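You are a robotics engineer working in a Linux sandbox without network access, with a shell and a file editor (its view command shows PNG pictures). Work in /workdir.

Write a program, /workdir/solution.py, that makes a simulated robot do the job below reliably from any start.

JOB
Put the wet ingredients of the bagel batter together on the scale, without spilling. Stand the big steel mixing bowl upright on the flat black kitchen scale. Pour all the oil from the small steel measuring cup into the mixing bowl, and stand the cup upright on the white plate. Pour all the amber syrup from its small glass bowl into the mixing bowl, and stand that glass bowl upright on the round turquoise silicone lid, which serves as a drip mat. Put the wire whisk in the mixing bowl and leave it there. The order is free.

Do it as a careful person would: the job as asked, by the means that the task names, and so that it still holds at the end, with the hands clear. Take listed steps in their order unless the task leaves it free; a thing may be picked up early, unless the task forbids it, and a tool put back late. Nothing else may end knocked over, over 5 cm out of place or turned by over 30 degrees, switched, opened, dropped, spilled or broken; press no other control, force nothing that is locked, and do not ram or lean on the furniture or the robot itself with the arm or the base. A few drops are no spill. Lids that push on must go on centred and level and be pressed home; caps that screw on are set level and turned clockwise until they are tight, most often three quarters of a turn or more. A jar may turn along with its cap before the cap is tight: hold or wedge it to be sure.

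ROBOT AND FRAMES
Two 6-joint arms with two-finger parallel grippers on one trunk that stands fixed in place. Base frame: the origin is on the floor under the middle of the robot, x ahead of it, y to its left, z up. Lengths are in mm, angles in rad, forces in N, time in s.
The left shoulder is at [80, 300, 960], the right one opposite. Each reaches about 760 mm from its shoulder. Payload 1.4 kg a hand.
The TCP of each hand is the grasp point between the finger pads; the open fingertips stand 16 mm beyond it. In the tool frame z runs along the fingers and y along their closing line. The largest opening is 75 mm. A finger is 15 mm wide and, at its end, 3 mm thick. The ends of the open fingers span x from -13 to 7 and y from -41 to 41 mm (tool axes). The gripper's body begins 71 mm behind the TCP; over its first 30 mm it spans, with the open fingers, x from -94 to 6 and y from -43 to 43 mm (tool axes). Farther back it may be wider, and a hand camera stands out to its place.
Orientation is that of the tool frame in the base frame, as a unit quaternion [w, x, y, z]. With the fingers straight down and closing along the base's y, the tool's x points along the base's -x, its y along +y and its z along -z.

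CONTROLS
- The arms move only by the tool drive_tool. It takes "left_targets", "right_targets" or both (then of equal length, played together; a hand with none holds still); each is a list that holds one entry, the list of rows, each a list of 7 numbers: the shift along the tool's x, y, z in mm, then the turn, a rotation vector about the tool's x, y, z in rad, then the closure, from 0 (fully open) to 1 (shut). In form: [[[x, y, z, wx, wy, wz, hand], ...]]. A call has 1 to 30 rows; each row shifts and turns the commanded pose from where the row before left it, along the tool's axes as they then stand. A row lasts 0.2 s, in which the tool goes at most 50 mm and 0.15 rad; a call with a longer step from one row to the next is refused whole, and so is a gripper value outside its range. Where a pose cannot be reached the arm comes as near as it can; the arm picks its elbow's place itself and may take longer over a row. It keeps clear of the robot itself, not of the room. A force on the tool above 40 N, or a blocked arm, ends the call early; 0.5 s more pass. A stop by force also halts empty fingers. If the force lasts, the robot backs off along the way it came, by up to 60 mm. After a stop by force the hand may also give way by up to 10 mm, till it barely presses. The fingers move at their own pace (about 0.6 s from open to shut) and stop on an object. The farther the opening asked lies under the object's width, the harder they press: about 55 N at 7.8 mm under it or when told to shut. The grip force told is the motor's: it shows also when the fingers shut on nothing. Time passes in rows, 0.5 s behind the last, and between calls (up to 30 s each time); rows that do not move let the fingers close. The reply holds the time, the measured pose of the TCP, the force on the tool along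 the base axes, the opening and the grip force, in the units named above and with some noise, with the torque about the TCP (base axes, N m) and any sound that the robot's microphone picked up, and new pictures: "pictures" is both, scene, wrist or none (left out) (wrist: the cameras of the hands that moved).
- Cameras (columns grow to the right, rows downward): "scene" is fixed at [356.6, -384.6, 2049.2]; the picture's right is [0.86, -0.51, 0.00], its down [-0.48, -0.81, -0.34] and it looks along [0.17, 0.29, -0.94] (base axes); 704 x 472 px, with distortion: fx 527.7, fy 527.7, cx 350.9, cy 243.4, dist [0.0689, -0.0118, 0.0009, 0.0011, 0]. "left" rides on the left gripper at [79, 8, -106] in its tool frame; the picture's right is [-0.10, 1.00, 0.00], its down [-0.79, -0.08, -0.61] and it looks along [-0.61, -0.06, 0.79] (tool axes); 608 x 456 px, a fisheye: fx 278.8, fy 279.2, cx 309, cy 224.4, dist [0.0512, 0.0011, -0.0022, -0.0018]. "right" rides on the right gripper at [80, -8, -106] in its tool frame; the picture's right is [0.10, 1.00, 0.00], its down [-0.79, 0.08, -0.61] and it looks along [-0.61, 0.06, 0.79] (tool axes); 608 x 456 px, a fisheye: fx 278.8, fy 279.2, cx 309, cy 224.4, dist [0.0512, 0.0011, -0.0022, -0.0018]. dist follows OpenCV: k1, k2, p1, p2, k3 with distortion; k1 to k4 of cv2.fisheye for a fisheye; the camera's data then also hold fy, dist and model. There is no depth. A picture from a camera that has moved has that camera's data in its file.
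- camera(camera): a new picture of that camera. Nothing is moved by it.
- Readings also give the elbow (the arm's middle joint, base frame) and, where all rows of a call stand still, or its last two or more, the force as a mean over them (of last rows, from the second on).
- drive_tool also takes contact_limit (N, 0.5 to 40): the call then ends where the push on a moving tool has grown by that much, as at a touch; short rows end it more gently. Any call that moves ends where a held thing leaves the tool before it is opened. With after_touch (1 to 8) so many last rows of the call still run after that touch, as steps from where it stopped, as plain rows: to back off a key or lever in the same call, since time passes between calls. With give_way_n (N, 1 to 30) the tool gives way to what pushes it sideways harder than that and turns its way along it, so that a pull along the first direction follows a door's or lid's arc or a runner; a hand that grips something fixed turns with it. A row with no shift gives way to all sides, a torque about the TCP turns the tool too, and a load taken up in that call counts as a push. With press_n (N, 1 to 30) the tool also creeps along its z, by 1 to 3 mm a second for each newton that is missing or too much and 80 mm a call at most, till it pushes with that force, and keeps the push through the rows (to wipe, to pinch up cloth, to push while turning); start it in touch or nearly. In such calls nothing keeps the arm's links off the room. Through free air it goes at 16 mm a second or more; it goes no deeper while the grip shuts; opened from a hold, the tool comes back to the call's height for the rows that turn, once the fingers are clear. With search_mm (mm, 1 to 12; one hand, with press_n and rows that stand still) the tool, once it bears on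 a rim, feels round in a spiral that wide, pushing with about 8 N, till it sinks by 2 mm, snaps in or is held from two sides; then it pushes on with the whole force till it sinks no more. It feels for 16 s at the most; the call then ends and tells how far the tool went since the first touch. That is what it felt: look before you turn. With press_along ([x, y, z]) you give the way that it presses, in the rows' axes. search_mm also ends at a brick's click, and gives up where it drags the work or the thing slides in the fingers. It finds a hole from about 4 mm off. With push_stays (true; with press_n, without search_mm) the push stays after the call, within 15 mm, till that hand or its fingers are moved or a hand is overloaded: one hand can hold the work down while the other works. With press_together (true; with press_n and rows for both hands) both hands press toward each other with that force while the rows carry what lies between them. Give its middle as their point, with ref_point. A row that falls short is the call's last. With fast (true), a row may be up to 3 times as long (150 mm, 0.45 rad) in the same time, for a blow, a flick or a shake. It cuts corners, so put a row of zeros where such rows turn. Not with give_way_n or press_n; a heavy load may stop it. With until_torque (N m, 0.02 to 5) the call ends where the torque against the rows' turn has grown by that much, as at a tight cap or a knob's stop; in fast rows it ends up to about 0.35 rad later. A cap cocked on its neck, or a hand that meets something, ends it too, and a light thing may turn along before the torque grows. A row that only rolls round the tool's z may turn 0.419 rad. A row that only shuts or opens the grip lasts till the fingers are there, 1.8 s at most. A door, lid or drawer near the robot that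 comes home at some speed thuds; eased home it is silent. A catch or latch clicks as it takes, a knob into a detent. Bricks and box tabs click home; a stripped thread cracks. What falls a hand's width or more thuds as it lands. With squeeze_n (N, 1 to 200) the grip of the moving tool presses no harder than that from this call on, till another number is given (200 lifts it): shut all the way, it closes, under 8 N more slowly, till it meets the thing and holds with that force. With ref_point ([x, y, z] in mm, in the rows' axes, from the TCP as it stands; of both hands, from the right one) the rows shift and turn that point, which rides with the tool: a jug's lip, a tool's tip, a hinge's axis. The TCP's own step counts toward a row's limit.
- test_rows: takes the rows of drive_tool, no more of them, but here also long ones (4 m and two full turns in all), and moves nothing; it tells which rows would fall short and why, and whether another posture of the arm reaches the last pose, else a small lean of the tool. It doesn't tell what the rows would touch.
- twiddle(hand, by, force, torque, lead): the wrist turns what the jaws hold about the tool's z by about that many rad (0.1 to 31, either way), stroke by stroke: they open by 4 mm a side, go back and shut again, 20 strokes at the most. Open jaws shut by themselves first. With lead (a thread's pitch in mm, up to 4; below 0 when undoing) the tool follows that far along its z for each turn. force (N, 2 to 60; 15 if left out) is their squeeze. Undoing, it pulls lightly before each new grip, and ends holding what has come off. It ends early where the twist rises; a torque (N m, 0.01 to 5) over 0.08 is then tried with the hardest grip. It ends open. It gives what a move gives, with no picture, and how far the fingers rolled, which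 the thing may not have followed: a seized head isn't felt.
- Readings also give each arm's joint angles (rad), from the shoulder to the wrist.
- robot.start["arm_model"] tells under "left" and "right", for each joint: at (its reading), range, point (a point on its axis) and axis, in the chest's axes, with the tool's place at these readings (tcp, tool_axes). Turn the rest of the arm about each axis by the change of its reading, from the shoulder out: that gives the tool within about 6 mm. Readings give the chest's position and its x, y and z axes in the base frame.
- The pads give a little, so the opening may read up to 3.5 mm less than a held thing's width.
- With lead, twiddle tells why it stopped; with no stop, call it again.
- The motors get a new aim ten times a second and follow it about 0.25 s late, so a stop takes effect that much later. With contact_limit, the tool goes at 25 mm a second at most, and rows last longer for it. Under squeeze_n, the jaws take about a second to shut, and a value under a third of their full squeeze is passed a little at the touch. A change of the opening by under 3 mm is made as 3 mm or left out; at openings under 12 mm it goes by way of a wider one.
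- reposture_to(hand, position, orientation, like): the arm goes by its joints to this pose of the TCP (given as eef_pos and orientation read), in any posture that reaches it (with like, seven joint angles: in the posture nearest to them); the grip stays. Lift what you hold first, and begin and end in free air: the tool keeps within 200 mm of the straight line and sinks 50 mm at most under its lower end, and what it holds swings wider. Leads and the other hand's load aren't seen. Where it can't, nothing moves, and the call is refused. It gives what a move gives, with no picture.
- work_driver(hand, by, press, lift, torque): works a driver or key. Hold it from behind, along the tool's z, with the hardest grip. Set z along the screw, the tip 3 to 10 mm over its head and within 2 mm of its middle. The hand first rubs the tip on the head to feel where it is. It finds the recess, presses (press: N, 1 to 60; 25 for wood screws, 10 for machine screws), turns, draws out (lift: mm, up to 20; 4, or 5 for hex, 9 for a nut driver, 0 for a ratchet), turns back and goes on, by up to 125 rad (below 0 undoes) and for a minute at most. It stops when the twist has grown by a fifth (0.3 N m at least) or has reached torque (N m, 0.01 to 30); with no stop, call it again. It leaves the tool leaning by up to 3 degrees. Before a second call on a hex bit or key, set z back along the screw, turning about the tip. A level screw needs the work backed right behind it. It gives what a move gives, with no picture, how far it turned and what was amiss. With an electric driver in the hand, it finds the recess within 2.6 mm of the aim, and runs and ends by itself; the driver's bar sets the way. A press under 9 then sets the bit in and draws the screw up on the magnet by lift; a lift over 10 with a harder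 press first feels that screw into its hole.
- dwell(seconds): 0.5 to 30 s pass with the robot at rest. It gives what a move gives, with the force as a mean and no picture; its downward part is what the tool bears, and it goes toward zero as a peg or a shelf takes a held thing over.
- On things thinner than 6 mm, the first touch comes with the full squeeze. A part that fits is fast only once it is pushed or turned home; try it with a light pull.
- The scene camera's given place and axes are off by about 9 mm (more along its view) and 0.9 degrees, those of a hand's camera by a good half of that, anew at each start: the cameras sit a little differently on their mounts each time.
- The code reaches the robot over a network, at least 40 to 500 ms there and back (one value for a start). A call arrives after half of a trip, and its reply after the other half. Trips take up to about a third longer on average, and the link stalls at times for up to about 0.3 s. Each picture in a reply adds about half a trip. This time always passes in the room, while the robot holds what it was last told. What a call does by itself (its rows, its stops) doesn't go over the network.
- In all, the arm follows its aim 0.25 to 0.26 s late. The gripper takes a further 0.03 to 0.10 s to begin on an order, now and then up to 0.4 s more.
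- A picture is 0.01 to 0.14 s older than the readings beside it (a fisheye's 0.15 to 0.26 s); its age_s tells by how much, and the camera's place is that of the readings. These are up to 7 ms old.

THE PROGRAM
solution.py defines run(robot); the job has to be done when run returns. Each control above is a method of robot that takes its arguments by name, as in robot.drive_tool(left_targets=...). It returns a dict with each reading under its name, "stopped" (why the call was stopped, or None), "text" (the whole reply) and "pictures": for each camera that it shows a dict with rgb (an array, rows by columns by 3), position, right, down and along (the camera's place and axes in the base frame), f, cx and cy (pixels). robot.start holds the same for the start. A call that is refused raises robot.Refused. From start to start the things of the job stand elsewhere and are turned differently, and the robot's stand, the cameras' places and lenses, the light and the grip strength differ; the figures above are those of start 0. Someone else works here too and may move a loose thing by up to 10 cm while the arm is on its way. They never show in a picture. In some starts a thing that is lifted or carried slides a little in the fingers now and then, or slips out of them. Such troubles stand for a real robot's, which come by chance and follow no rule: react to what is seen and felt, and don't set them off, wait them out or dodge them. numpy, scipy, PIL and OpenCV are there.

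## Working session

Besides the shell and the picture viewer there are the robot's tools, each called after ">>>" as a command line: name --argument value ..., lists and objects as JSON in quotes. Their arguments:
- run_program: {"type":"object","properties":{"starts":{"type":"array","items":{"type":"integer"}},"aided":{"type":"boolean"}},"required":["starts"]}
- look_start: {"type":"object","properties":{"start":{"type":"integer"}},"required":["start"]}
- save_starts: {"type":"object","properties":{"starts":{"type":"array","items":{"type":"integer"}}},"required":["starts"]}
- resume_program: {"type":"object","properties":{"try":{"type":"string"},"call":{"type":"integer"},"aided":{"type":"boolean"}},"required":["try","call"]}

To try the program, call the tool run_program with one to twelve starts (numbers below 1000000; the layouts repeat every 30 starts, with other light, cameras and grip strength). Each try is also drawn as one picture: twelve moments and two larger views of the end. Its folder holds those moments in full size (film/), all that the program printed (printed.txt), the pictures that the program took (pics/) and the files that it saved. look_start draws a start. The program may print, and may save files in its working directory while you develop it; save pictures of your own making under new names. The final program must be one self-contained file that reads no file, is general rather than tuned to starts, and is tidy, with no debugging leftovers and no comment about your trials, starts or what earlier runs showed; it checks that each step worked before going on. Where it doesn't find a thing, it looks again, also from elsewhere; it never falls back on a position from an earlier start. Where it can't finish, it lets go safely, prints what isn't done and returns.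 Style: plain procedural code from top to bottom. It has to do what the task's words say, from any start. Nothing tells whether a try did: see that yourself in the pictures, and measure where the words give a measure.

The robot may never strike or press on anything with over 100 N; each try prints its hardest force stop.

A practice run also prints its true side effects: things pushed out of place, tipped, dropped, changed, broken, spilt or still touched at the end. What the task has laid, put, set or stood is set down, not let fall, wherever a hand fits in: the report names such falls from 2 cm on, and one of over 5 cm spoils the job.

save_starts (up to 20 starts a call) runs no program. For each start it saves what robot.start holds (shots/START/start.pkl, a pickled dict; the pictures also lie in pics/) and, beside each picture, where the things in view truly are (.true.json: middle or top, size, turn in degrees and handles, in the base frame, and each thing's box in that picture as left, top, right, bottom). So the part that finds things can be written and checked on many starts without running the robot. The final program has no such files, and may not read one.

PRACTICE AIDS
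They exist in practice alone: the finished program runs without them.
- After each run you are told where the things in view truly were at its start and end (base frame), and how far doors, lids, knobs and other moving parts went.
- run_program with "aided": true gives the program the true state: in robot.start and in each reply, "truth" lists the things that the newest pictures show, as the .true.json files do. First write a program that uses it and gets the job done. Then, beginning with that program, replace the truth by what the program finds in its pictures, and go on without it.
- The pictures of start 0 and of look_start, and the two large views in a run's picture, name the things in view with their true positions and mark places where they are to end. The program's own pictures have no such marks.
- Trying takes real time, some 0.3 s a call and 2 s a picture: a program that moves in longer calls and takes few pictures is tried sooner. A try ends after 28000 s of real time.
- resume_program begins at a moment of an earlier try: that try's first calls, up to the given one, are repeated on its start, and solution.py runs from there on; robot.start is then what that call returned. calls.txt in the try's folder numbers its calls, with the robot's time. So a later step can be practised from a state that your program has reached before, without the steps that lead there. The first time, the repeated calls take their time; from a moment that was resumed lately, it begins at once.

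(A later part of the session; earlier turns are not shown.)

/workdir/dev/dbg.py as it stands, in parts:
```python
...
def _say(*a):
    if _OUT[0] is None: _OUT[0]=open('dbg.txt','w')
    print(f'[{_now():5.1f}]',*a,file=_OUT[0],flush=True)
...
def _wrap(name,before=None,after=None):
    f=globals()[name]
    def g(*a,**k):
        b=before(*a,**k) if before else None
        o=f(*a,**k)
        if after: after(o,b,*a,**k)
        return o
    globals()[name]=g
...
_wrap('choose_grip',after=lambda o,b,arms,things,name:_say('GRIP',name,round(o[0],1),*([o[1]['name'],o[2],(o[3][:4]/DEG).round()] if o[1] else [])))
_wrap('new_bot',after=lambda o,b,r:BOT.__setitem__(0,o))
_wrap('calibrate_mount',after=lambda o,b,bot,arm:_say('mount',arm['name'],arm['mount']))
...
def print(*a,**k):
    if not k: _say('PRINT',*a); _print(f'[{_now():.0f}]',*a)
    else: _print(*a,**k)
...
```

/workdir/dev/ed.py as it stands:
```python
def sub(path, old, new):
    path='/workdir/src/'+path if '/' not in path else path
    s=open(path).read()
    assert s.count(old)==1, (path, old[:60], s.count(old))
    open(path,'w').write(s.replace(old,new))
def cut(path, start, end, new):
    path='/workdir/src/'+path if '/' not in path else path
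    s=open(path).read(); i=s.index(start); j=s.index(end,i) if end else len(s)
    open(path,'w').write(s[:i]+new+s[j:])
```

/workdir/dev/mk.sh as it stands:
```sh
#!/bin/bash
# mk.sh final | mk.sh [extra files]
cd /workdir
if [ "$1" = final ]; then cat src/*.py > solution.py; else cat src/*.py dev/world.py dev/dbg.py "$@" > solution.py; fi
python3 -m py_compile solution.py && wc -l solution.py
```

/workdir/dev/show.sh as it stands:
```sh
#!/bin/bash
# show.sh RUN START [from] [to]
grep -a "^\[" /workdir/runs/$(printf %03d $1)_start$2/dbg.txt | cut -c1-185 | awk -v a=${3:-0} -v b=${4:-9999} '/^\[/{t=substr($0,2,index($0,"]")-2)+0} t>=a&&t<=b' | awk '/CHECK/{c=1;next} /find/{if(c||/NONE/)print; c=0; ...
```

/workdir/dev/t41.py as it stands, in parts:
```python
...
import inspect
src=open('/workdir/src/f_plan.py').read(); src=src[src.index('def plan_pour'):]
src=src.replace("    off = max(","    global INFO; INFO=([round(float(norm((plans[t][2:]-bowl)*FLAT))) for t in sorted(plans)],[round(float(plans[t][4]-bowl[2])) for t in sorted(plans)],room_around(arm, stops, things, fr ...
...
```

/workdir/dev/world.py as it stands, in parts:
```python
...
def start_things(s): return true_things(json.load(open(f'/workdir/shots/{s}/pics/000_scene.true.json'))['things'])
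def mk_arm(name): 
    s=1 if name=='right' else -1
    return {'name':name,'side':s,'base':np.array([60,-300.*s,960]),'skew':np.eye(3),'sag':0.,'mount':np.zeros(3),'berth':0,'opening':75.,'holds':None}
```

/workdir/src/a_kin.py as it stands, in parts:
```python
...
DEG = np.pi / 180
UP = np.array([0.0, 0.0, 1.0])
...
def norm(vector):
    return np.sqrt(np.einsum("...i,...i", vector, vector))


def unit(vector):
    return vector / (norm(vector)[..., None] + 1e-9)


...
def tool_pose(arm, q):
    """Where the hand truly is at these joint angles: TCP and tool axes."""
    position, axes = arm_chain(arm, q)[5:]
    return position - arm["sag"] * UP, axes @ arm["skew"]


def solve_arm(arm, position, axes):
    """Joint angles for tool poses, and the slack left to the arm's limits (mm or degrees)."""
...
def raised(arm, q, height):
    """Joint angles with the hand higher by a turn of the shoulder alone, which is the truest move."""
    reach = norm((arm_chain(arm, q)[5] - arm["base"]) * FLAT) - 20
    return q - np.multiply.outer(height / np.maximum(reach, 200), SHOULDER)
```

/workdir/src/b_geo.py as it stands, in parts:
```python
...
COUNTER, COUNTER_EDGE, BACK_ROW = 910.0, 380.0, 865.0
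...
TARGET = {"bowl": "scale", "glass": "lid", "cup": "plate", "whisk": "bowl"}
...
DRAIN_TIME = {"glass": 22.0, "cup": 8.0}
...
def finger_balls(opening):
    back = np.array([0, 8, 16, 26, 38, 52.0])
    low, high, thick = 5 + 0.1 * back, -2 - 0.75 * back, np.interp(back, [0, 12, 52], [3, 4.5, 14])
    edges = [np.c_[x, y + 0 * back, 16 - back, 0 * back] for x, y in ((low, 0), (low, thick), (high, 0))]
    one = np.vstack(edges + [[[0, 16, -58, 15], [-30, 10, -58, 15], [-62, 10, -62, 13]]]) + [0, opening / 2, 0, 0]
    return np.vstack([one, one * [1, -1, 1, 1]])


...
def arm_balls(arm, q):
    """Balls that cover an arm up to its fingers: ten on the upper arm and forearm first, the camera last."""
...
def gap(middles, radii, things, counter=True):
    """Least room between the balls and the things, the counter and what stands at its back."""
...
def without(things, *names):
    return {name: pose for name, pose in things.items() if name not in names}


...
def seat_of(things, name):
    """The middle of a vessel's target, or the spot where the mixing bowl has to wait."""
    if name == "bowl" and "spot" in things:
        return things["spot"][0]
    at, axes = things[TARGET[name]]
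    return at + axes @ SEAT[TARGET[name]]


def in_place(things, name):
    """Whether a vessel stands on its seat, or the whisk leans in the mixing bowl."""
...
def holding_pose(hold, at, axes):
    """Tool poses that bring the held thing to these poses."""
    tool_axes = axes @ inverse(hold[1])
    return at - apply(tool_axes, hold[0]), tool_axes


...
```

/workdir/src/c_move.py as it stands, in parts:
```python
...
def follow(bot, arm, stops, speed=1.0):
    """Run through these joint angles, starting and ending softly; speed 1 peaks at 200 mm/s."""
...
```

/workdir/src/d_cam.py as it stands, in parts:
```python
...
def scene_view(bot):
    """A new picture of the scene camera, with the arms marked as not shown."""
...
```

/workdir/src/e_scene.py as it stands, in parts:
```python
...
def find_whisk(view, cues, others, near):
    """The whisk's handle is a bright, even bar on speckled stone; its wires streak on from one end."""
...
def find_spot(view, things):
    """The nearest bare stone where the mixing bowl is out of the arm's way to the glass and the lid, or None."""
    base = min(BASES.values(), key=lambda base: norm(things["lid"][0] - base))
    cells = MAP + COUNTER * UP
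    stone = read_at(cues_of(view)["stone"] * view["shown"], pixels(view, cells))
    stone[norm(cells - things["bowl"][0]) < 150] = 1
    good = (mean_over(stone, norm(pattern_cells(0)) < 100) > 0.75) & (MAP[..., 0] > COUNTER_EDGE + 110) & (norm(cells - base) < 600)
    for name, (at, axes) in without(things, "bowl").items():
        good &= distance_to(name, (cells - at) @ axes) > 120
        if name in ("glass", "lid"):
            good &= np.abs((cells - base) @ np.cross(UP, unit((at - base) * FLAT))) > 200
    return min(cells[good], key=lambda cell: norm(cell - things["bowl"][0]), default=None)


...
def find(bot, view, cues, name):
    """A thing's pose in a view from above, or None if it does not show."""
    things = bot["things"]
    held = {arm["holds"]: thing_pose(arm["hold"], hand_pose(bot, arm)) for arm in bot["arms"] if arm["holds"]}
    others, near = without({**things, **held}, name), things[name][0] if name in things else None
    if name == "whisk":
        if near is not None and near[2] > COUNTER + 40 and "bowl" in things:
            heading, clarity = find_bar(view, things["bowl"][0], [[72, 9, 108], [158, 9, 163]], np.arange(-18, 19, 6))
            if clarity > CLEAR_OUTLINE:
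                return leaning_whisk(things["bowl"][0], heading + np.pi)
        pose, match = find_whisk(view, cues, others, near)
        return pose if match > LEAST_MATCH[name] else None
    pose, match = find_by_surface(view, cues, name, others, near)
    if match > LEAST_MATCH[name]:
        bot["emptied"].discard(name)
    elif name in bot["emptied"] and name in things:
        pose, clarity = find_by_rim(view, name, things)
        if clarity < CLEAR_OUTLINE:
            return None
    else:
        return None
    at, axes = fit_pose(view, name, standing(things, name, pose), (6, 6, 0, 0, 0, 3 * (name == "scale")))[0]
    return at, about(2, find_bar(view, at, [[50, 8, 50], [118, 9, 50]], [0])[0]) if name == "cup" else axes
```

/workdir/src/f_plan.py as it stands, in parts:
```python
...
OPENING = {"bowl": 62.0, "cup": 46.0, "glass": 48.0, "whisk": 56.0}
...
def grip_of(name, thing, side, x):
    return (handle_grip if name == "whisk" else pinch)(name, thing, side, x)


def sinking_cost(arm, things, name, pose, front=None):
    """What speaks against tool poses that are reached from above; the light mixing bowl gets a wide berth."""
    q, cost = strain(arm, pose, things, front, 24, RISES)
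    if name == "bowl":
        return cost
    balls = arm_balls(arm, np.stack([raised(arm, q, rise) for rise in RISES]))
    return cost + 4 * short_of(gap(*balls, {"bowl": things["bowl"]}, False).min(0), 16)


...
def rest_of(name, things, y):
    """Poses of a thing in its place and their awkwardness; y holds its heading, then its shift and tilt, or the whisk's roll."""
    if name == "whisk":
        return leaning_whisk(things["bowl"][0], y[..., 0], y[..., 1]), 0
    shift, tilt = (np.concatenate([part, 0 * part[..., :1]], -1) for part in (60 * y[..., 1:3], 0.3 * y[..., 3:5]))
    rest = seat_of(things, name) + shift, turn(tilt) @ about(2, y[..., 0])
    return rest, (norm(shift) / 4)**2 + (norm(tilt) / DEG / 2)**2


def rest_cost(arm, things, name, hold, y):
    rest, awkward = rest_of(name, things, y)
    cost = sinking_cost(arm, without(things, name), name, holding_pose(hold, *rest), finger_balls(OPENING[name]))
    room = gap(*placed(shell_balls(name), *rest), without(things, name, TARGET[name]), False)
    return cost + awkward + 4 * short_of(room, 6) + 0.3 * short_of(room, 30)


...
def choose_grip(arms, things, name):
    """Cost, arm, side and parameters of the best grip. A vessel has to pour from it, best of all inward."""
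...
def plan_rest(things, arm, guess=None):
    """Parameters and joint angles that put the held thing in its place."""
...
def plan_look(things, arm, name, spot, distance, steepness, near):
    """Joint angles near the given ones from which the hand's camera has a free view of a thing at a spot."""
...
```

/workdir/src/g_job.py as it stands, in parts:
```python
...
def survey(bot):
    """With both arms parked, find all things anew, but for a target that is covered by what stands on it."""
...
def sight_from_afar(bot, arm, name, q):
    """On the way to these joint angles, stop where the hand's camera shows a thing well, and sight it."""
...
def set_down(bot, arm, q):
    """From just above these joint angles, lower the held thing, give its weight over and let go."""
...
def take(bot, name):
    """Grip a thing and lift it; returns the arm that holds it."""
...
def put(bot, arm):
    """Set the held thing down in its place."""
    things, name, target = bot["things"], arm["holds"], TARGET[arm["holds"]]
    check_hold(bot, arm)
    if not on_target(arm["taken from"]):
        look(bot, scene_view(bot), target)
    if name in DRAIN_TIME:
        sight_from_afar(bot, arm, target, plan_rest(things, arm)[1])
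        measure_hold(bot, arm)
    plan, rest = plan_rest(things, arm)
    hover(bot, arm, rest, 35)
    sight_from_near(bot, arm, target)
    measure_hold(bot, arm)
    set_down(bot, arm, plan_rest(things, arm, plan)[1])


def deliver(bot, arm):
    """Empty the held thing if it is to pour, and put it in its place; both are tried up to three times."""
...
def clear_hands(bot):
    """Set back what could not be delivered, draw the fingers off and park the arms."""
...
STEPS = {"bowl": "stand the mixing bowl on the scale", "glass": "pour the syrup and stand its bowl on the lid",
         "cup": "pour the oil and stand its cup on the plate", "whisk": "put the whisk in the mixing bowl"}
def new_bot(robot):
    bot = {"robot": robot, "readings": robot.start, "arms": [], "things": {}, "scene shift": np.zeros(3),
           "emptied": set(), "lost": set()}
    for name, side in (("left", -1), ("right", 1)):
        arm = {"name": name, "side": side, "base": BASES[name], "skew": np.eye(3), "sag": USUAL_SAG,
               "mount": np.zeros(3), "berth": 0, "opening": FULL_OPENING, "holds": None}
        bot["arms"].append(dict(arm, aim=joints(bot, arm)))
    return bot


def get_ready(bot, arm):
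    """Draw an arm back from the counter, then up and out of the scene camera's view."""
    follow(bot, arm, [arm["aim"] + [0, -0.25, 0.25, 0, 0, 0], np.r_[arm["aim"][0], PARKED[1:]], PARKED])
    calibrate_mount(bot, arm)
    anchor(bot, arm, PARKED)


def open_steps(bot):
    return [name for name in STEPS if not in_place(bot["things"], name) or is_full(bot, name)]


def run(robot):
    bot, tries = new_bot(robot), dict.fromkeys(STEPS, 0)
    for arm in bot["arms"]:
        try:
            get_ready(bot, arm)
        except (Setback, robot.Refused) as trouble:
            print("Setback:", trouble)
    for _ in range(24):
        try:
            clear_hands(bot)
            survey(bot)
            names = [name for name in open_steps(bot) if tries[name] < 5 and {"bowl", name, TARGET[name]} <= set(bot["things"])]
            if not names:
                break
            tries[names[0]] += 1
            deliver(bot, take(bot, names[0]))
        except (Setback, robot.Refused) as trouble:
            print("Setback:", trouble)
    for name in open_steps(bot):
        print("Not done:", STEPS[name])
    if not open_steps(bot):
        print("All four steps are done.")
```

```bash
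cd /workdir; python3 - <<'EOF'
exec(open('dev/ed.py').read())
sub('e_scene.py','< 100) > 0.75)','< 100) > 0.8)')
sub('f_plan.py','''    cost = sinking_cost(arm, without(things, name), name, holding_pose(hold, *rest), finger_balls(OPENING[name]))
''','''    poses = [holding_pose(hold, *rest)]
    poses += [drawn_back(poses[0])] * (name == "whisk")
    cost = sum(sinking_cost(arm, without(things, name), name, pose, finger_balls(OPENING[name])) for pose in poses)
''')
sub('f_plan.py','''def rest_cost(''','''def drawn_back(pose):
    """Tool poses with the fingers drawn off the whisk; lifted straight up, they might scoop its handle."""
    return pose[0] - 65 * pose[1][..., 2], pose[1]


def rest_cost(''')
sub('f_plan.py','False).min(0), 16)','False).min(0), 26 if name == "whisk" else 16)')
sub('g_job.py','''    if name in DRAIN_TIME:
        sight_from_afar(bot, arm, target''','''    if name != "bowl":
        sight_from_afar(bot, arm, target''')
sub('g_job.py','''    set_down(bot, arm, plan_rest(things, arm, plan)[1])
''','''    set_down(bot, arm, plan_rest(things, arm, plan)[1])
    if name == "whisk":
        follow(bot, arm, solve_arm(arm, *drawn_back(tool_pose(arm, arm["aim"])))[0], 0.3)
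''')
sub('e_scene.py','if near is not None and near[2] > COUNTER + 40 and "bowl" in things:','if near is not None and near[2] > COUNTER + 40 and "bowl" in things and view["model"] != "fisheye":')
sub('e_scene.py','''        pose, match = find_whisk(view, cues, others, near)
''','''        pose, match = find_whisk(view, cues, others, near if near is not None and near[2] < COUNTER + 40 else None)
''')
cut('g_job.py','def run(robot):',None,'''def workable_steps(bot):
    return [name for name in open_steps(bot) if bot["tries"][name] < 6 and {"bowl", name, TARGET[name]} <= set(bot["things"])]


def make_way(bot):
    """If on the scale the mixing bowl hampers the grip on the glass, it has to wait on the counter until that is done."""
    things = bot["things"]
    if "glass" not in workable_steps(bot) or "scale" not in things:
        things.pop("spot", None)
    elif "spot" not in things:
        places = things["bowl"][0] if in_place(things, "bowl") else seat_of(things, "bowl"), find_spot(scene_view(bot), things)
        if places[1] is not None:
            on_scale, aside = (choose_grip(bot["arms"], dict(things, bowl=(at, np.eye(3))), "glass")[0] for at in places)
            if aside + 15 < on_scale:
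                things["spot"] = places[1], np.eye(3)


def run(robot):
    bot = new_bot(robot)
    for arm in bot["arms"]:
        try:
            get_ready(bot, arm)
        except (Setback, robot.Refused) as trouble:
            print("Setback:", trouble)
    for _ in range(28):
        try:
            clear_hands(bot)
            survey(bot)
            make_way(bot)
            if not workable_steps(bot):
                break
            name = workable_steps(bot)[0]
            bot["tries"][name] += 1
            deliver(bot, take(bot, name))
        except (Setback, robot.Refused) as trouble:
            print("Setback:", trouble)
    bot["things"].pop("spot", None)
    for name in open_steps(bot):
        print("Not done:", STEPS[name])
    if not open_steps(bot):
        print("All four steps are done.")
''')
sub('g_job.py','"emptied": set(), "lost": set()}','"emptied": set(), "lost": set(), "tries": dict.fromkeys(STEPS, 0)}')
EOF
cat > dev/t60.py <<'EOF'
exec(open('/workdir/dev/lib.py').read())
for s in map(int,sys.argv[1:]):
    T=start_things(s); arms=[mk_arm('left'),mk_arm('right')]
    for a in arms: a['sag']=2.
    for n in ('bowl','cup','glass'): T[n]=(seat_of(T,n),np.eye(3))
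    c,arm,side,x=choose_grip(arms,T,'whisk')
    pose,hold,_=grip_of('whisk',T['whisk'],side,x); arm['holds'],arm['hold']='whisk',hold; U=without(T,'whisk')
    y,q=plan_rest(U,arm); p=tool_pose(arm,q); qb,sl=solve_arm(arm,*drawn_back(p))
    g=lambda q:gap(*arm_balls(arm,q),{'bowl':T['bowl']},False)
    ql=plan_look(U,arm,'bowl',T['bowl'][0]+125*UP,150+1.3*129,54,raised(arm,q,90)); pl=tool_pose(arm,ql); e=pl[0]+pl[1]@[80,0,-106]; d=T['bowl'][0]+125*UP-e
    print(s,arm['name'],side,f'cost {c:3.0f}',(x[:2]/DEG).round(),'rest',(y[:2]/DEG).round(),'z up',round(p[1][2,2],2),'y up',round(p[1][2,1],2),f'gap {g(q):.0f} {g(qb):.0f} slack {solve_arm(arm,*p)[1]:.0f} {sl:.0f} | look steep {np.arcsin(-unit(d)[2])/DEG:.0f} dist {norm(d):.0f}',(unit(d)@pl[1]).round(1),flush=True)
EOF
export OMP_NUM_THREADS=1 OPENBLAS_NUM_THREADS=1; python3 dev/t60.py 0 1 2 4 5 6 7 8 9 10 12 13 > dev/o1.txt 2>&1 & python3 dev/t60.py 14 15 16 17 18 19 20 21 22 23 25 27 28 29 > dev/o2.txt 2>&1; wait; cat dev/o1.txt dev/o2.txt
```

```text
0 left -1 cost  16 [-0.  0.] rest [265.  54.] z up -0.49 y up -0.66 gap 26 62 slack 10 19 | look steep 51 dist 306 [-0.3  0.1  0.9]
1 right -1 cost  16 [-0. -0.] rest [298.  44.] z up -0.59 y up -0.57 gap 58 85 slack 29 32 | look steep 57 dist 311 [-0.3  0.2  0.9]
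2 right -1 cost  16 [-0. -0.] rest [298.  44.] z up -0.59 y up -0.57 gap 58 85 slack 29 32 | look steep 57 dist 311 [-0.3  0.2  0.9]
4 right -1 cost  19 [-6.  1.] rest [-33.  58.] z up -0.48 y up -0.7 gap 39 78 slack 35 45 | look steep 53 dist 308 [-0.3  0.4  0.9]
5 left 1 cost  18 [-15.   0.] rest [404. -46.] z up -0.71 y up -0.58 gap 31 80 slack 10 10 | look steep 54 dist 313 [-0.3  0.3  0.9]
6 left -1 cost  18 [15. -3.] rest [ 58. -43.] z up -0.4 y up 0.59 gap 45 41 slack 34 29 | look steep 52 dist 300 [-0.3 -0.1  0.9]
7 right -1 cost  16 [-1. -1.] rest [286.  61.] z up -0.41 y up -0.71 gap 28 60 slack 17 51 | look steep 53 dist 304 [-0.3  0.1  0.9]
8 right -1 cost  19 [-6.  1.] rest [-33.  58.] z up -0.48 y up -0.7 gap 39 78 slack 35 45 | look steep 53 dist 308 [-0.3  0.4  0.9]
9 right -1 cost  19 [-6.  1.] rest [-33.  58.] z up -0.48 y up -0.7 gap 39 78 slack 35 45 | look steep 53 dist 308 [-0.3  0.4  0.9]
10 right -1 cost  16 [-0. -0.] rest [298.  44.] z up -0.59 y up -0.57 gap 58 85 slack 29 32 | look steep 57 dist 311 [-0.3  0.2  0.9]
12 right -1 cost  16 [-0. -0.] rest [326.  58.] z up -0.43 y up -0.7 gap 32 62 slack 33 28 | look steep 53 dist 313 [-0.3  0.4  0.9]
13 right -1 cost  19 [-6.  1.] rest [-33.  58.] z up -0.48 y up -0.7 gap 39 78 slack 35 45 | look steep 53 dist 308 [-0.3  0.4  0.9]
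14 right -1 cost  16 [-0. -0.] rest [326.  58.] z up -0.43 y up -0.7 gap 32 62 slack 33 28 | look steep 53 dist 313 [-0.3  0.4  0.9]
15 right -1 cost  19 [-6.  1.] rest [-33.  58.] z up -0.48 y up -0.7 gap 39 78 slack 35 45 | look steep 53 dist 308 [-0.3  0.4  0.9]
16 left -1 cost  18 [15. -3.] rest [ 58. -43.] z up -0.4 y up 0.59 gap 45 41 slack 34 29 | look steep 52 dist 300 [-0.3 -0.1  0.9]
17 left -1 cost  16 [-3. -0.] rest [418. -57.] z up -0.47 y up 0.69 gap 37 71 slack 32 57 | look steep 53 dist 306 [-0.3 -0.1  0.9]
18 right -1 cost  17 [-6.  1.] rest [-36.  54.] z up -0.53 y up -0.67 gap 46 83 slack 38 42 | look steep 53 dist 312 [-0.3  0.3  0.9]
19 right -1 cost  16 [-0. -0.] rest [326.  58.] z up -0.43 y up -0.7 gap 32 62 slack 33 28 | look steep 53 dist 313 [-0.3  0.4  0.9]
20 left -1 cost  16 [ 9. -2.] rest [ 79. -44.] z up -0.47 y up 0.59 gap 46 55 slack 30 53 | look steep 53 dist 303 [-0.3 -0.   0.9]
21 right -1 cost  19 [-6.  1.] rest [-33.  58.] z up -0.48 y up -0.7 gap 39 78 slack 35 45 | look steep 53 dist 308 [-0.3  0.4  0.9]
22 right -1 cost  19 [-6.  1.] rest [-33.  58.] z up -0.48 y up -0.7 gap 39 78 slack 35 45 | look steep 53 dist 308 [-0.3  0.4  0.9]
23 right -1 cost  19 [-6.  1.] rest [-33.  58.] z up -0.48 y up -0.7 gap 39 78 slack 35 45 | look steep 53 dist 308 [-0.3  0.4  0.9]
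25 right -1 cost  16 [-0. -0.] rest [326.  58.] z up -0.43 y up -0.7 gap 32 62 slack 33 28 | look steep 53 dist 313 [-0.3  0.4  0.9]
27 right -1 cost  16 [-0. -0.] rest [326.  58.] z up -0.43 y up -0.7 gap 32 62 slack 33 28 | look steep 53 dist 313 [-0.3  0.4  0.9]
28 right -1 cost  19 [-6.  1.] rest [-33.  58.] z up -0.48 y up -0.7 gap 39 78 slack 35 45 | look steep 53 dist 308 [-0.3  0.4  0.9]
29 right -1 cost  19 [-6.  1.] rest [-33.  58.] z up -0.48 y up -0.7 gap 39 78 slack 35 45 | look steep 53 dist 308 [-0.3  0.4  0.9]
```

```bash
cd /workdir; python3 - <<'EOF'
exec(open('dev/ed.py').read())
sub('f_plan.py','y[..., 0], y[..., 1]), 0','y[..., 0], y[..., 1]), (y[..., 1] / DEG / 25)**2')
sub('/workdir/dev/dbg.py',"_wrap('new_bot'","_wrap('make_way',after=lambda o,b,bot:'spot' in bot['things'] and _say('SPOT',bot['things']['spot'][0]))\n_wrap('new_bot'")
EOF
export OMP_NUM_THREADS=1 OPENBLAS_NUM_THREADS=1; python3 dev/t60.py 0 1 4 5 > dev/o1.txt 2>&1 & python3 dev/t60.py 6 7 17 20 > dev/o2.txt 2>&1; wait; cat dev/o1.txt dev/o2.txt; dev/mk.sh
```

```text
0 left -1 cost  21 [ 2. -2.] rest [ 28. -52.] z up -0.47 y up 0.66 gap 38 63 slack 10 16 | look steep 51 dist 304 [-0.3 -0.2  0.9]
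1 right -1 cost  18 [2. 1.] rest [295.  38.] z up -0.61 y up -0.52 gap 64 88 slack 10 10 | look steep 58 dist 310 [-0.3  0.2  0.9]
4 left -1 cost  23 [21. -7.] rest [ 59. -33.] z up -0.37 y up 0.53 gap 43 36 slack 10 20 | look steep 52 dist 305 [-0.3 -0.   0.9]
5 left 1 cost  21 [-15.   1.] rest [404. -47.] z up -0.71 y up -0.58 gap 31 81 slack 10 10 | look steep 54 dist 313 [-0.3  0.2  0.9]
6 left -1 cost  20 [14. -4.] rest [ 59. -35.] z up -0.48 y up 0.52 gap 53 57 slack 10 13 | look steep 53 dist 309 [-0.3  0.   0.9]
7 right -1 cost  19 [ 2. -2.] rest [ 93. -42.] z up -0.57 y up 0.57 gap 41 71 slack 10 10 | look steep 54 dist 308 [-0.3 -0.2  0.9]
17 left -1 cost  19 [-2. -2.] rest [ 43. -44.] z up -0.59 y up 0.59 gap 56 86 slack 10 10 | look steep 52 dist 311 [-0.3 -0.   0.9]
20 left -1 cost  18 [ 8. -3.] rest [ 63. -35.] z up -0.56 y up 0.5 gap 59 73 slack 10 10 | look steep 53 dist 308 [-0.3  0.   0.9]
1491 solution.py
```

>>> run_program --starts '[1,4,24,9]' --aided true

```text
start 1: the program ran to its end; ended at 716 s after 259 calls; force stops 0; side effects: none; picture: runs/034_start1/film.png
truly, at the start (base frame, mm): steel mixing bowl middle [485.0, -458.0, 972.0], turned -5.0 degrees; kitchen scale pan top [628.0, -160.0, 928.0], turned -90.0 degrees; measuring cup middle [732.0, 60.0, 936.0], turned 0.0 degrees; side plate middle [506.0, 142.0, 920.0], turned -172.0 degrees; glass syrup bowl middle [796.0, -257.0, 935.0], turned -153.0 degrees; silicone cup lid middle [734.0, -445.0, 920.0], turned -4.0 degrees; whisk middle [440.0, -150.0, 937.0], turned 90.0 degrees; baking unit top drawer middle [609.0, 150.0, 723.0], slid to 0.0 (shut 0.0, open 380.0); bowl cupboard drawer middle [609.0, -475.0, 734.0], slid to 0.0 (shut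 0.0, open 380.0)
truly, at the end (base frame, mm): steel mixing bowl middle [628.0, -154.0, 990.0], turned 35.0 degrees; measuring cup middle [506.0, 98.0, 942.0], turned -90.0 degrees; side plate middle [506.0, 142.0, 920.0], turned -172.0 degrees; glass syrup bowl middle [730.0, -445.0, 955.0], turned 162.0 degrees; silicone cup lid middle [737.0, -446.0, 920.0], turned -4.0 degrees; whisk middle [626.0, -208.0, 1024.0], turned 87.0 degrees
truly, parts that move: baking unit top drawer slides from 0 (shut) to 380 (open) mm: 0 at the start, 0 to 0 on the way, 0 at the end; bowl cupboard drawer slides from 0 (shut) to 380 (open) mm: 0 at the start, 0 to 0 on the way, 0 at the end; kitchen scale tare button slides from 0 (shut) to 2 (open) mm: -0 at the start, -0 to -0 on the way, -0 at the end
[716] All four steps are done.

start 4: the program ran to its end; ended at 526 s after 190 calls; force stops 0; side effects: none; picture: runs/034_start4/film.png
truly, at the start (base frame, mm): steel mixing bowl middle [510.0, -220.0, 972.0], turned -90.0 degrees; kitchen scale pan top [628.0, 40.0, 928.0], turned -90.0 degrees; measuring cup middle [732.0, 260.0, 936.0], turned 0.0 degrees; side plate middle [480.0, 415.0, 920.0], turned -82.0 degrees; glass syrup bowl middle [788.0, -106.0, 935.0], turned 5.0 degrees; silicone cup lid middle [715.0, -274.0, 920.0], turned -8.0 degrees; whisk middle [440.0, 50.0, 937.0], turned 90.0 degrees; baking unit top drawer middle [609.0, 350.0, 723.0], slid to 0.0 (shut 0.0, open 380.0); bowl cupboard drawer middle [609.0, -275.0, 734.0], slid to 0.0 (shut 0.0, open 380.0); kitchen scale tare button middle [524.0, -15.0, 929.0], slid to -0.0 (shut 0.0, open 2.0); kitchen scale middle [610.0, 40.0, 919.0], turned -90.0 degrees
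truly, at the end (base frame, mm): steel mixing bowl middle [639.0, 42.0, 990.0], turned -88.0 degrees; kitchen scale pan top [628.0, 40.0, 928.0], turned -90.0 degrees; measuring cup middle [505.0, 392.0, 942.0], turned -29.0 degrees; side plate middle [480.0, 415.0, 920.0], turned -82.0 degrees; glass syrup bowl middle [715.0, -279.0, 955.0], turned 5.0 degrees; silicone cup lid middle [716.0, -274.0, 920.0], turned -9.0 degrees; whisk middle [641.0, -14.0, 1024.0], turned 82.0 degrees
truly, parts that move: baking unit top drawer slides from 0 (shut) to 380 (open) mm: 0 at the start, 0 to 0 on the way, 0 at the end; bowl cupboard drawer slides from 0 (shut) to 380 (open) mm: 0 at the start, 0 to 0 on the way, 0 at the end; kitchen scale tare button slides from 0 (shut) to 2 (open) mm: -0 at the start, -0 to -0 on the way, -0 at the end; blender pulse button slides from 0 (shut) to 3 (open) mm: -0 at the start, -0 to -0 on the way, -0 at the end
[526] All four steps are done.

start 24: the program ran to its end; ended at 648 s after 234 calls; force stops 0; side effects: none; picture: runs/034_start24/film.png
truly, at the start (base frame, mm): steel mixing bowl middle [510.0, -320.0, 972.0], turned -90.0 degrees; kitchen scale pan top [628.0, -60.0, 928.0], turned -90.0 degrees; measuring cup middle [732.0, 160.0, 936.0], turned 0.0 degrees; side plate middle [510.0, 292.0, 920.0], turned 19.0 degrees; glass syrup bowl middle [791.0, -147.0, 935.0], turned -30.0 degrees; silicone cup lid middle [720.0, -350.0, 920.0], turned -90.0 degrees; whisk middle [440.0, -50.0, 937.0], turned 90.0 degrees; baking unit top drawer middle [609.0, 250.0, 723.0], slid to 0.0 (shut 0.0, open 380.0)
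truly, at the end (base frame, mm): steel mixing bowl middle [633.0, -43.0, 990.0], turned -57.0 degrees; kitchen scale pan top [628.0, -60.0, 928.0], turned -90.0 degrees; measuring cup middle [547.0, 266.0, 942.0], turned -42.0 degrees; side plate middle [510.0, 292.0, 920.0], turned 19.0 degrees; glass syrup bowl middle [716.0, -347.0, 955.0], turned -80.0 degrees; silicone cup lid middle [721.0, -350.0, 920.0], turned -90.0 degrees; whisk middle [589.0, -10.0, 1025.0], turned -44.0 degrees
truly, parts that move: baking unit top drawer slides from 0 (shut) to 380 (open) mm: 0 at the start, 0 to 0 on the way, 0 at the end; kitchen scale tare button slides from 0 (shut) to 2 (open) mm: -0 at the start, -0 to -0 on the way, -0 at the end; bowl cupboard drawer slides from 0 (shut) to 380 (open) mm: 0 at the start, 0 to 0 on the way, 0 at the end
[647] All four steps are done.

start 9: the program ran to its end; ended at 854 s after 278 calls; force stops 0; side effects: none; picture: runs/034_start9/film.png
truly, at the start (base frame, mm): steel mixing bowl middle [510.0, -220.0, 972.0], turned -90.0 degrees; kitchen scale pan top [628.0, 40.0, 928.0], turned -90.0 degrees; measuring cup middle [732.0, 260.0, 936.0], turned 0.0 degrees; side plate middle [497.0, 361.0, 920.0], turned -176.0 degrees; glass syrup bowl middle [799.0, -87.0, 935.0], turned 68.0 degrees; silicone cup lid middle [723.0, -293.0, 920.0], turned -178.0 degrees; whisk middle [440.0, 50.0, 937.0], turned 90.0 degrees; baking unit top drawer middle [609.0, 350.0, 723.0], slid to 0.0 (shut 0.0, open 380.0); bowl cupboard drawer middle [609.0, -275.0, 734.0], slid to 0.0 (shut 0.0, open 380.0); kitchen scale tare button middle [524.0, -15.0, 929.0], slid to -0.0 (shut 0.0, open 2.0); kitchen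 scale middle [610.0, 40.0, 919.0], turned -90.0 degrees
truly, at the end (base frame, mm): steel mixing bowl middle [628.0, 45.0, 990.0], turned -9.0 degrees; kitchen scale pan top [628.0, 40.0, 928.0], turned -90.0 degrees; measuring cup middle [540.0, 361.0, 942.0], turned -3.0 degrees; side plate middle [497.0, 361.0, 920.0], turned -176.0 degrees; glass syrup bowl middle [718.0, -294.0, 955.0], turned 26.0 degrees; silicone cup lid middle [726.0, -293.0, 920.0], turned -179.0 degrees; whisk middle [576.0, 64.0, 1025.0], turned -30.0 degrees
truly, parts that move: baking unit top drawer slides from 0 (shut) to 380 (open) mm: 0 at the start, 0 to 0 on the way, 0 at the end; bowl cupboard drawer slides from 0 (shut) to 380 (open) mm: 0 at the start, 0 to 0 on the way, 0 at the end; kitchen scale tare button slides from 0 (shut) to 2 (open) mm: -0 at the start, -0 to -0 on the way, -0 at the end
[853] All four steps are done.
```

```bash
cd /workdir; dev/show.sh 34 9 | grep -v "settle\|find radi\|LET_GO\|width" | cut -c1-175; echo; dev/show.sh 34 1 | grep  "GRIP\|hold\|lower\|sight\|SPOT\|pour" | cut -c1-175
```

```text
[ 20.6] GRIP glass 46.6 right 1 [67. 29. 34. 17.]
[ 20.6] GRIP glass 36.7 right -1 [-26.  32.  34.  -4.]
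[ 20.6] TAKE bowl call 12
[ 20.6] GRIP bowl 4.5 right -1 [-43.  33.   0.  -0.]
[ 68.7]   sight bowl 0.55 shift [ 10. -13.   0.] skew [-0.6  0.2 -0.7] sag 2.3 err [-4.  5.  0.]
[ 93.8]   lower 5 calls, left -4.1 lag 2.0
[100.5]   hold bowl 0.61 w 12.9 d 27 change [-13. -25.  -2.] [ 6. -3. -8.] eb [ -7.  17. -25.] after [ 4. -1. -6.] tilt 3->7 {'yaw': -90.0, 'tilt': 10, : [965.0, 114
[100.5] PUT right call 29
[114.7]   hold bowl 0.68 w 12.9 d 28 change [-7. -5.  8.] [ 1. -1. -0.] eb [-3.  6.  3.] after [ 5. 14.  6.] tilt 3->4 {'yaw': -39.0, 'tilt': 2, : [954.0, 1093.0]}
[132.9]   lower 5 calls, left 4.9 lag -20.8
[148.2]   ** TRUE MOVE bowl [  1.  -3. -33.] to [626.  35. 928.] {'yaw': -39.0, 'tilt': 0, : [928.0, 1053.0]}
[148.2] GRIP glass 83.1 right 1 [67. 30. 44. 17.]
[148.2] GRIP glass 41.4 right -1 [-23.  32.  36. -10.]
[148.2] SPOT [ 624. -493.  910.]
[148.2] TAKE bowl call 50
[148.2] GRIP bowl 6.6 right -1 [-44.  33.  -0.   0.]
[196.2]   sight bowl 0.55 shift [ 3. -1.  0.] skew [ 0.3  1.2 -0.5] sag 3.3 err [1. 2. 0.]
[219.4]   lower 3 calls, left -0.3 lag 5.1
[226.2]   hold bowl 0.64 w 12.9 d 26 change [-16. -24.  -1.] [ 5.  0. -8.] eb [-19.   1. -30.] after [ 2. -2. -9.] tilt 5->7 {'yaw': -31.0, 'tilt': 13, : [968.0, 116
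[226.2] PUT right call 66
[244.4]   hold bowl 0.61 w 12.9 d 26 change [-8. -7. -4.] [ 2.  4. -5.] eb [ 1.  2. -4.] after [5. 0. 7.] tilt 4->10 {'yaw': -35.0, 'tilt': 9, : [939.0, 1102.0]}
[265.2]   lower 5 calls, left 6.3 lag -10.1
[279.7]   ** TRUE MOVE bowl [ 12.  -8. -48.] to [ 639. -504.  910.] {'yaw': -34.0, 'tilt': 0, : [910.0, 1035.0]}
[279.7] SPOT [ 627.4 -493.7  910. ]
[279.7] TAKE glass call 89
[279.7] GRIP glass 47.0 right -1 [-23.  30.  37. -12.]
[311.0]   sight glass 0.64 shift [ 0. -0.  0.] skew [-1.4  0.2 -0.6] sag 6.3 err [-0.  1.  0.]
[326.9]   sight glass 0.46 shift [ 3. -2.  0.] skew [-1.7  0.4 -0.3] sag 7.8 err [ 2. -0.  0.]
[348.7]   lower 4 calls, left -0.2 lag 7.2
[357.8]   hold glass 0.47 w 5.4 d 11 change [-3. -3.  8.] [ 2. -6. -2.] eb [ 2. -1.  2.] after [10.  3.  1.] tilt 2->5 {'yaw': 47.0, 'tilt': 1, : [956.0, 1008.0]}
[357.8] POUR right call 114
[357.8]   pour plan off 14
[421.9] PUT right call 125
[430.7]   sight lid 0.45 shift [0. 0. 0.] skew [-1.7  0.4 -0.3] sag 7.8 err [1. 2. 0.]
[433.2]   hold glass 0.42 w 5.3 d 16 change [-5.  2. -0.] [-1. -1.  2.] eb [ 8. -4. -6.] after [10.  1. -3.] tilt 11->9 {'yaw': 18.0, 'tilt': 15, : [980.0, 1057.0]}
[445.0]   sight lid 0.53 shift [ 1. -3.  0.] skew [-1.7  0.8 -0.5] sag 0.8 err [ 1. -1.  0.]
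[448.0]   hold glass 0.47 w 5.3 d 16 change [ 0. -1. -0.] [-0. -0.  0.] eb [11.  1.  9.] after [12. -0.  9.] tilt 3->3 {'yaw': 26.0, 'tilt': 4, : [958.0, 1016.0]}
[458.9]   lower 4 calls, left 8.3 lag 10.7
[471.8]   ** TRUE MOVE glass [  5.  -2. -32.] to [ 718. -294.  930.] {'yaw': 26.0, 'tilt': 0, : [930.0, 980.0]}
[471.8] TAKE bowl call 147
[471.8] GRIP bowl 6.2 right 1 [46. 32.  0. -0.]
[493.1]   sight bowl 0.51 shift [-4.  6.  0.] skew [ 1.  -1.1  0. ] sag 7.1 err [-3.  6.  0.]
[523.0]   lower 4 calls, left 0.1 lag 4.4
[529.7]   hold bowl 0.57 w 12.8 d 25 change [-22.  37.   3.] [-8. -4.  9.] eb [-22.  -7. -27.] after [ 8.  8. -0.] tilt 4->9 {'yaw': -35.0, 'tilt': 10, : [958.0, 113
[529.7] PUT right call 168
[547.8]   hold bowl 0.64 w 12.8 d 25 change [-1.  3.  0.] [-0.  1.  1.] eb [ 4.  4. -3.] after [ 6.  6. -2.] tilt 3->2 {'yaw': -9.0, 'tilt': 1, : [961.0, 1092.0]}
[565.8]   lower 6 calls, left -1.2 lag -31.3
[580.5]   ** TRUE MOVE bowl [  6.   7. -37.] to [628.  45. 928.] {'yaw': -9.0, 'tilt': 0, : [928.0, 1053.0]}
[580.5] TAKE cup call 189
[580.5] GRIP cup 10.4 left -1 [-67.  39.   2.   4.]
[610.3]   sight cup 0.46 shift [-3. -5.  0.] skew [-2.1  0.5  1.9] sag 14.4 err [4. 0. 0.]
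[620.9]   sight cup 0.44 shift [ 0. -1.  0.] skew [-2.9 -0.6  3.5] sag 13.1 err [ 4. -1.  0.]
[639.0]   lower 4 calls, left 0.1 lag 6.4
[645.6]   hold cup 0.55 w 4.6 d 9 change [-2.  1.  7.] [ 1. -3. -0.] eb [6. 1. 1.] after [12.  5. -2.] tilt 1->2 {'yaw': -5.0, 'tilt': 1, : [970.0, 1027.0]}
[645.6] POUR left call 210
[645.6]   pour plan off 24
[694.1] PUT left call 220
[702.5]   sight plate 0.63 shift [-0.  6.  0.] skew [-2.   1.9  2.2] sag 11.5 err [-3.  7.  0.]
[705.7]   hold cup 0.57 w 4.4 d 10 change [ 0. -4. -1.] [-0. -1.  0.] eb [ 5. -2. -4.] after [ 5. -6. -3.] tilt 12->11 {'yaw': -22.0, 'tilt': 11, : [991.0, 1071.0]}
[716.2]   sight plate 0.51 shift [ 6. -2.  0.] skew [-2.7  2.7  3. ] sag 11.6 err [2. 4. 0.]
[719.1]   hold cup 0.46 w 4.4 d 6 change [ 7.  4. -3.] [-0.  6. -0.] eb [11.  3. -6.] after [ 3.  3. -9.] tilt 4->2 {'yaw': -3.0, 'tilt': 4, : [951.0, 1016.0]}
[731.8]   lower 4 calls, left -1.3 lag -2.4
[743.1]   ** TRUE MOVE cup [ 16.  -1. -41.] to [497. 363. 916.] {'yaw': -3.0, 'tilt': 0, : [916.0, 968.0]}
[743.1] TAKE whisk call 242
[743.1] GRIP whisk 21.9 right -1 [ -6.   3. -15.  39.]
[766.9]   handle 0.65 shift [14.  0.] err [8. 1.]
[773.7]   handle 0.61 shift [ 1. -1.] err [8. 1.]
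[783.5]   lower 3 calls, left 23.2 lag 26.1
[784.6]   handle 0.50 shift [-4. -2.] err [ 5. -2.]
[790.6] PUT right call 256
[812.5]   sight bowl 0.54 shift [-5. -0.  0.] skew [-1.5 -0.4 -0.1] sag 1.0 err [-2.  1.  0.]
[835.4]   lower 4 calls, left -0.3 lag -0.3
[852.8]   ** TRUE MOVE whisk [14.  8.  0.] to [576.  64. 929.] {'yaw': -30.0, 'tilt': 52, : [906.0, 1144.0]}
[852.8]     leaning 0.53
[852.8] PRINT All four steps are done.

[ 18.6] GRIP glass 161.5 right 1 [64. 23. 19. 26.]
[ 18.6] GRIP glass 27.3 right -1 [-44.  31.  22.  -8.]
[ 18.6] SPOT [ 552. -622.  910.]
[ 18.6] GRIP bowl 4.7 right -1 [-62.  33.   0.  -0.]
[ 61.6]   sight bowl 0.51 shift [11. 24.  0.] skew [ 4.1 -0.4  3.1] sag -6.0 err [13. 10.  0.]
[ 82.0]   lower 4 calls, left -0.1 lag 3.7
[ 88.0]   hold bowl 0.69 w 7.4 d 15 change [ 3. 19. 17.] [-3.  2.  3.] eb [-0. -3. 18.] after [ 9. 13.  0.] tilt 3->9 {'yaw': 3.0, 'tilt': 10, : [912.0, 1099.0]}
[ 99.7]   hold bowl 0.64 w 7.4 d 25 change [-21.  -1.  -5.] [ 4. -3. -4.] eb [21.  7.  1.] after [25. 16. 20.] tilt 4->10 {'yaw': 2.0, 'tilt': 3, : [943.0, 1082.0]}
[115.9]   lower 8 calls, left 9.0 lag 3.1
[126.5] SPOT [ 563.4 -598.2  910. ]
[126.5] GRIP bowl 6.3 right 1 [35. 33. -0. -0.]
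[146.0]   sight bowl 0.56 shift [-4. 13.  0.] skew [-1.4  2.3  0.5] sag -3.0 err [11. 21.  0.]
[165.9]   lower 2 calls, left -8.9 lag 7.4
[171.9]   hold bowl 0.52 w 17.7 d 31 change [ 10.  22. -14.] [0. 5. 3.] eb [ -3.   1. -12.] after [-5. 28. -4.] tilt 4->9 {'yaw': 2.0, 'tilt': 2, : [954.0, 1091.0]}
[182.9]   hold bowl 0.58 w 17.7 d 31 change [-2.  1.  5.] [-0. -0. -0.] eb [ 5. 16. -9.] after [11. 14. -8.] tilt 3->4 {'yaw': 7.0, 'tilt': 10, : [919.0, 1107.0]}
[195.4]   lower 5 calls, left -3.1 lag -23.6
[207.0] SPOT [ 559.8 -585.2  910. ]
[207.0] GRIP glass 33.5 right -1 [-40.  30.  26.  -8.]
[231.8]   sight glass 0.62 shift [  2. -16.   0.] skew [ 2.2 -0.2  0.8] sag -7.1 err [11.  7.  0.]
[243.9]   sight glass 0.47 shift [ 4. -9.  0.] skew [ 1.5 -0.2  2. ] sag -7.8 err [15. -3.  0.]
[262.0]   lower 5 calls, left -1.3 lag 9.1
[269.9]   hold glass 0.49 w 6.1 d 20 change [-6. -1.  1.] [ 1. -8.  1.] eb [ 7. -4. -2.] after [11. -2.  3.] tilt 2->6 {'yaw': -176.0, 'tilt': 7, : [955.0, 1018.0]}
[269.9]   pour plan off 16
[337.7]   sight lid 0.59 shift [-11.   4.   0.] skew [ 0.8 -2.1  3.5] sag -13.1 err [4. 1. 0.]
[339.9]   hold glass 0.53 w 5.9 d 18 change [-1.  2.  4.] [ 0. -0. -0.] eb [ 6. -1.  8.] after [10.  0.  6.] tilt 6->6 {'yaw': 154.0, 'tilt': 7, : [1003.0, 1065.0]}
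[354.9]   sight lid 0.51 shift [ 4. -2.  0.] skew [ 0.8 -2.   3.5] sag -11.5 err [ 8. -1.  0.]
[357.5]   hold glass 0.51 w 5.9 d 18 change [-0.  1. -0.] [ 0.  0. -0.] eb [15. -1.  5.] after [15. -0.  5.] tilt 8->8 {'yaw': 160.0, 'tilt': 7, : [952.0, 1013.0]}
[368.6]   lower 4 calls, left 6.1 lag 7.2
[379.9] GRIP bowl 6.0 right -1 [-95.  33.   0.   0.]
[400.4]   sight bowl 0.58 shift [ 5. 10.  0.] skew [ 3.4 -0.2  3.2] sag -5.8 err [14.  9.  0.]
[423.4]   lower 4 calls, left 0.7 lag 6.3
[429.5]   hold bowl 0.62 w 7.8 d 25 change [-11.  21.  -2.] [ 0. -0. -1.] eb [ 2.  2. 14.] after [ 9. 24. 17.] tilt 5->4 {'yaw': 8.0, 'tilt': 10, : [913.0, 1096.0]}
[444.3]   hold bowl 0.59 w 7.8 d 16 change [ 1. -8. 10.] [ 2. -0. -3.] eb [ 8. 17. 17.] after [19. 11. 15.] tilt 4->6 {'yaw': 34.0, 'tilt': 6, : [927.0, 1089.0]}
[456.4]   lower 3 calls, left 18.3 lag -8.7
[468.6] GRIP cup 49.6 left -1 [-86.  38.   8.  -0.]
[503.5]   sight cup 0.47 shift [-9. -8.  0.] skew [ 0.1 -2.3  1.2] sag 0.2 err [0. 3. 0.]
[512.4]   sight cup 0.43 shift [ 2. -1.  0.] skew [-0.2 -1.4  1.3] sag -2.4 err [2. 2. 0.]
[524.3]   lower 3 calls, left -0.6 lag 3.4
[530.4]   hold cup 0.53 w 4.8 d 14 change [ 3.  2. -0.] [-2.  1.  3.] eb [ 5. -1.  3.] after [3. 1. 1.] tilt 2->5 {'yaw': -10.0, 'tilt': 3, : [956.0, 1015.0]}
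[530.4]   pour plan off 71
[582.8]   sight plate 0.65 shift [-0.  8.  0.] skew [ 0.8 -1.6  0.6] sag -1.4 err [3. 7. 0.]
[585.4]   hold cup 0.53 w 4.6 d 11 change [ 1. -2.  2.] [ 1.  1. -1.] eb [ 5. -1.  4.] after [ 6. -3.  2.] tilt 17->19 {'yaw': 1.0, 'tilt': 17, : [992.0, 1081.0]}
[600.8]   sight plate 0.46 shift [-2. -9.  0.] skew [-1.2 -2.1  3.3] sag -3.3 err [ 1. -1.  0.]
[603.5]   hold cup 0.52 w 4.6 d 7 change [4. 2. 1.] [ 0.  1. -0.] eb [ 3. -1. -4.] after [ 5.  1. -7.] tilt 8->8 {'yaw': -93.0, 'tilt': 9, : [942.0, 1011.0]}
[616.3]   lower 4 calls, left -0.7 lag 1.3
[628.3] GRIP whisk 18.0 right -1 [  2.  -1.   5. -23.]
[669.5]   lower 4 calls, left 17.8 lag 25.0
[683.5]   sight bowl 0.48 shift [-10.  -4.   0.] skew [-1.6  0.1 -0.7] sag 2.4 err [-8. -4.  0.]
[702.5]   lower 4 calls, left -3.0 lag -1.5
```

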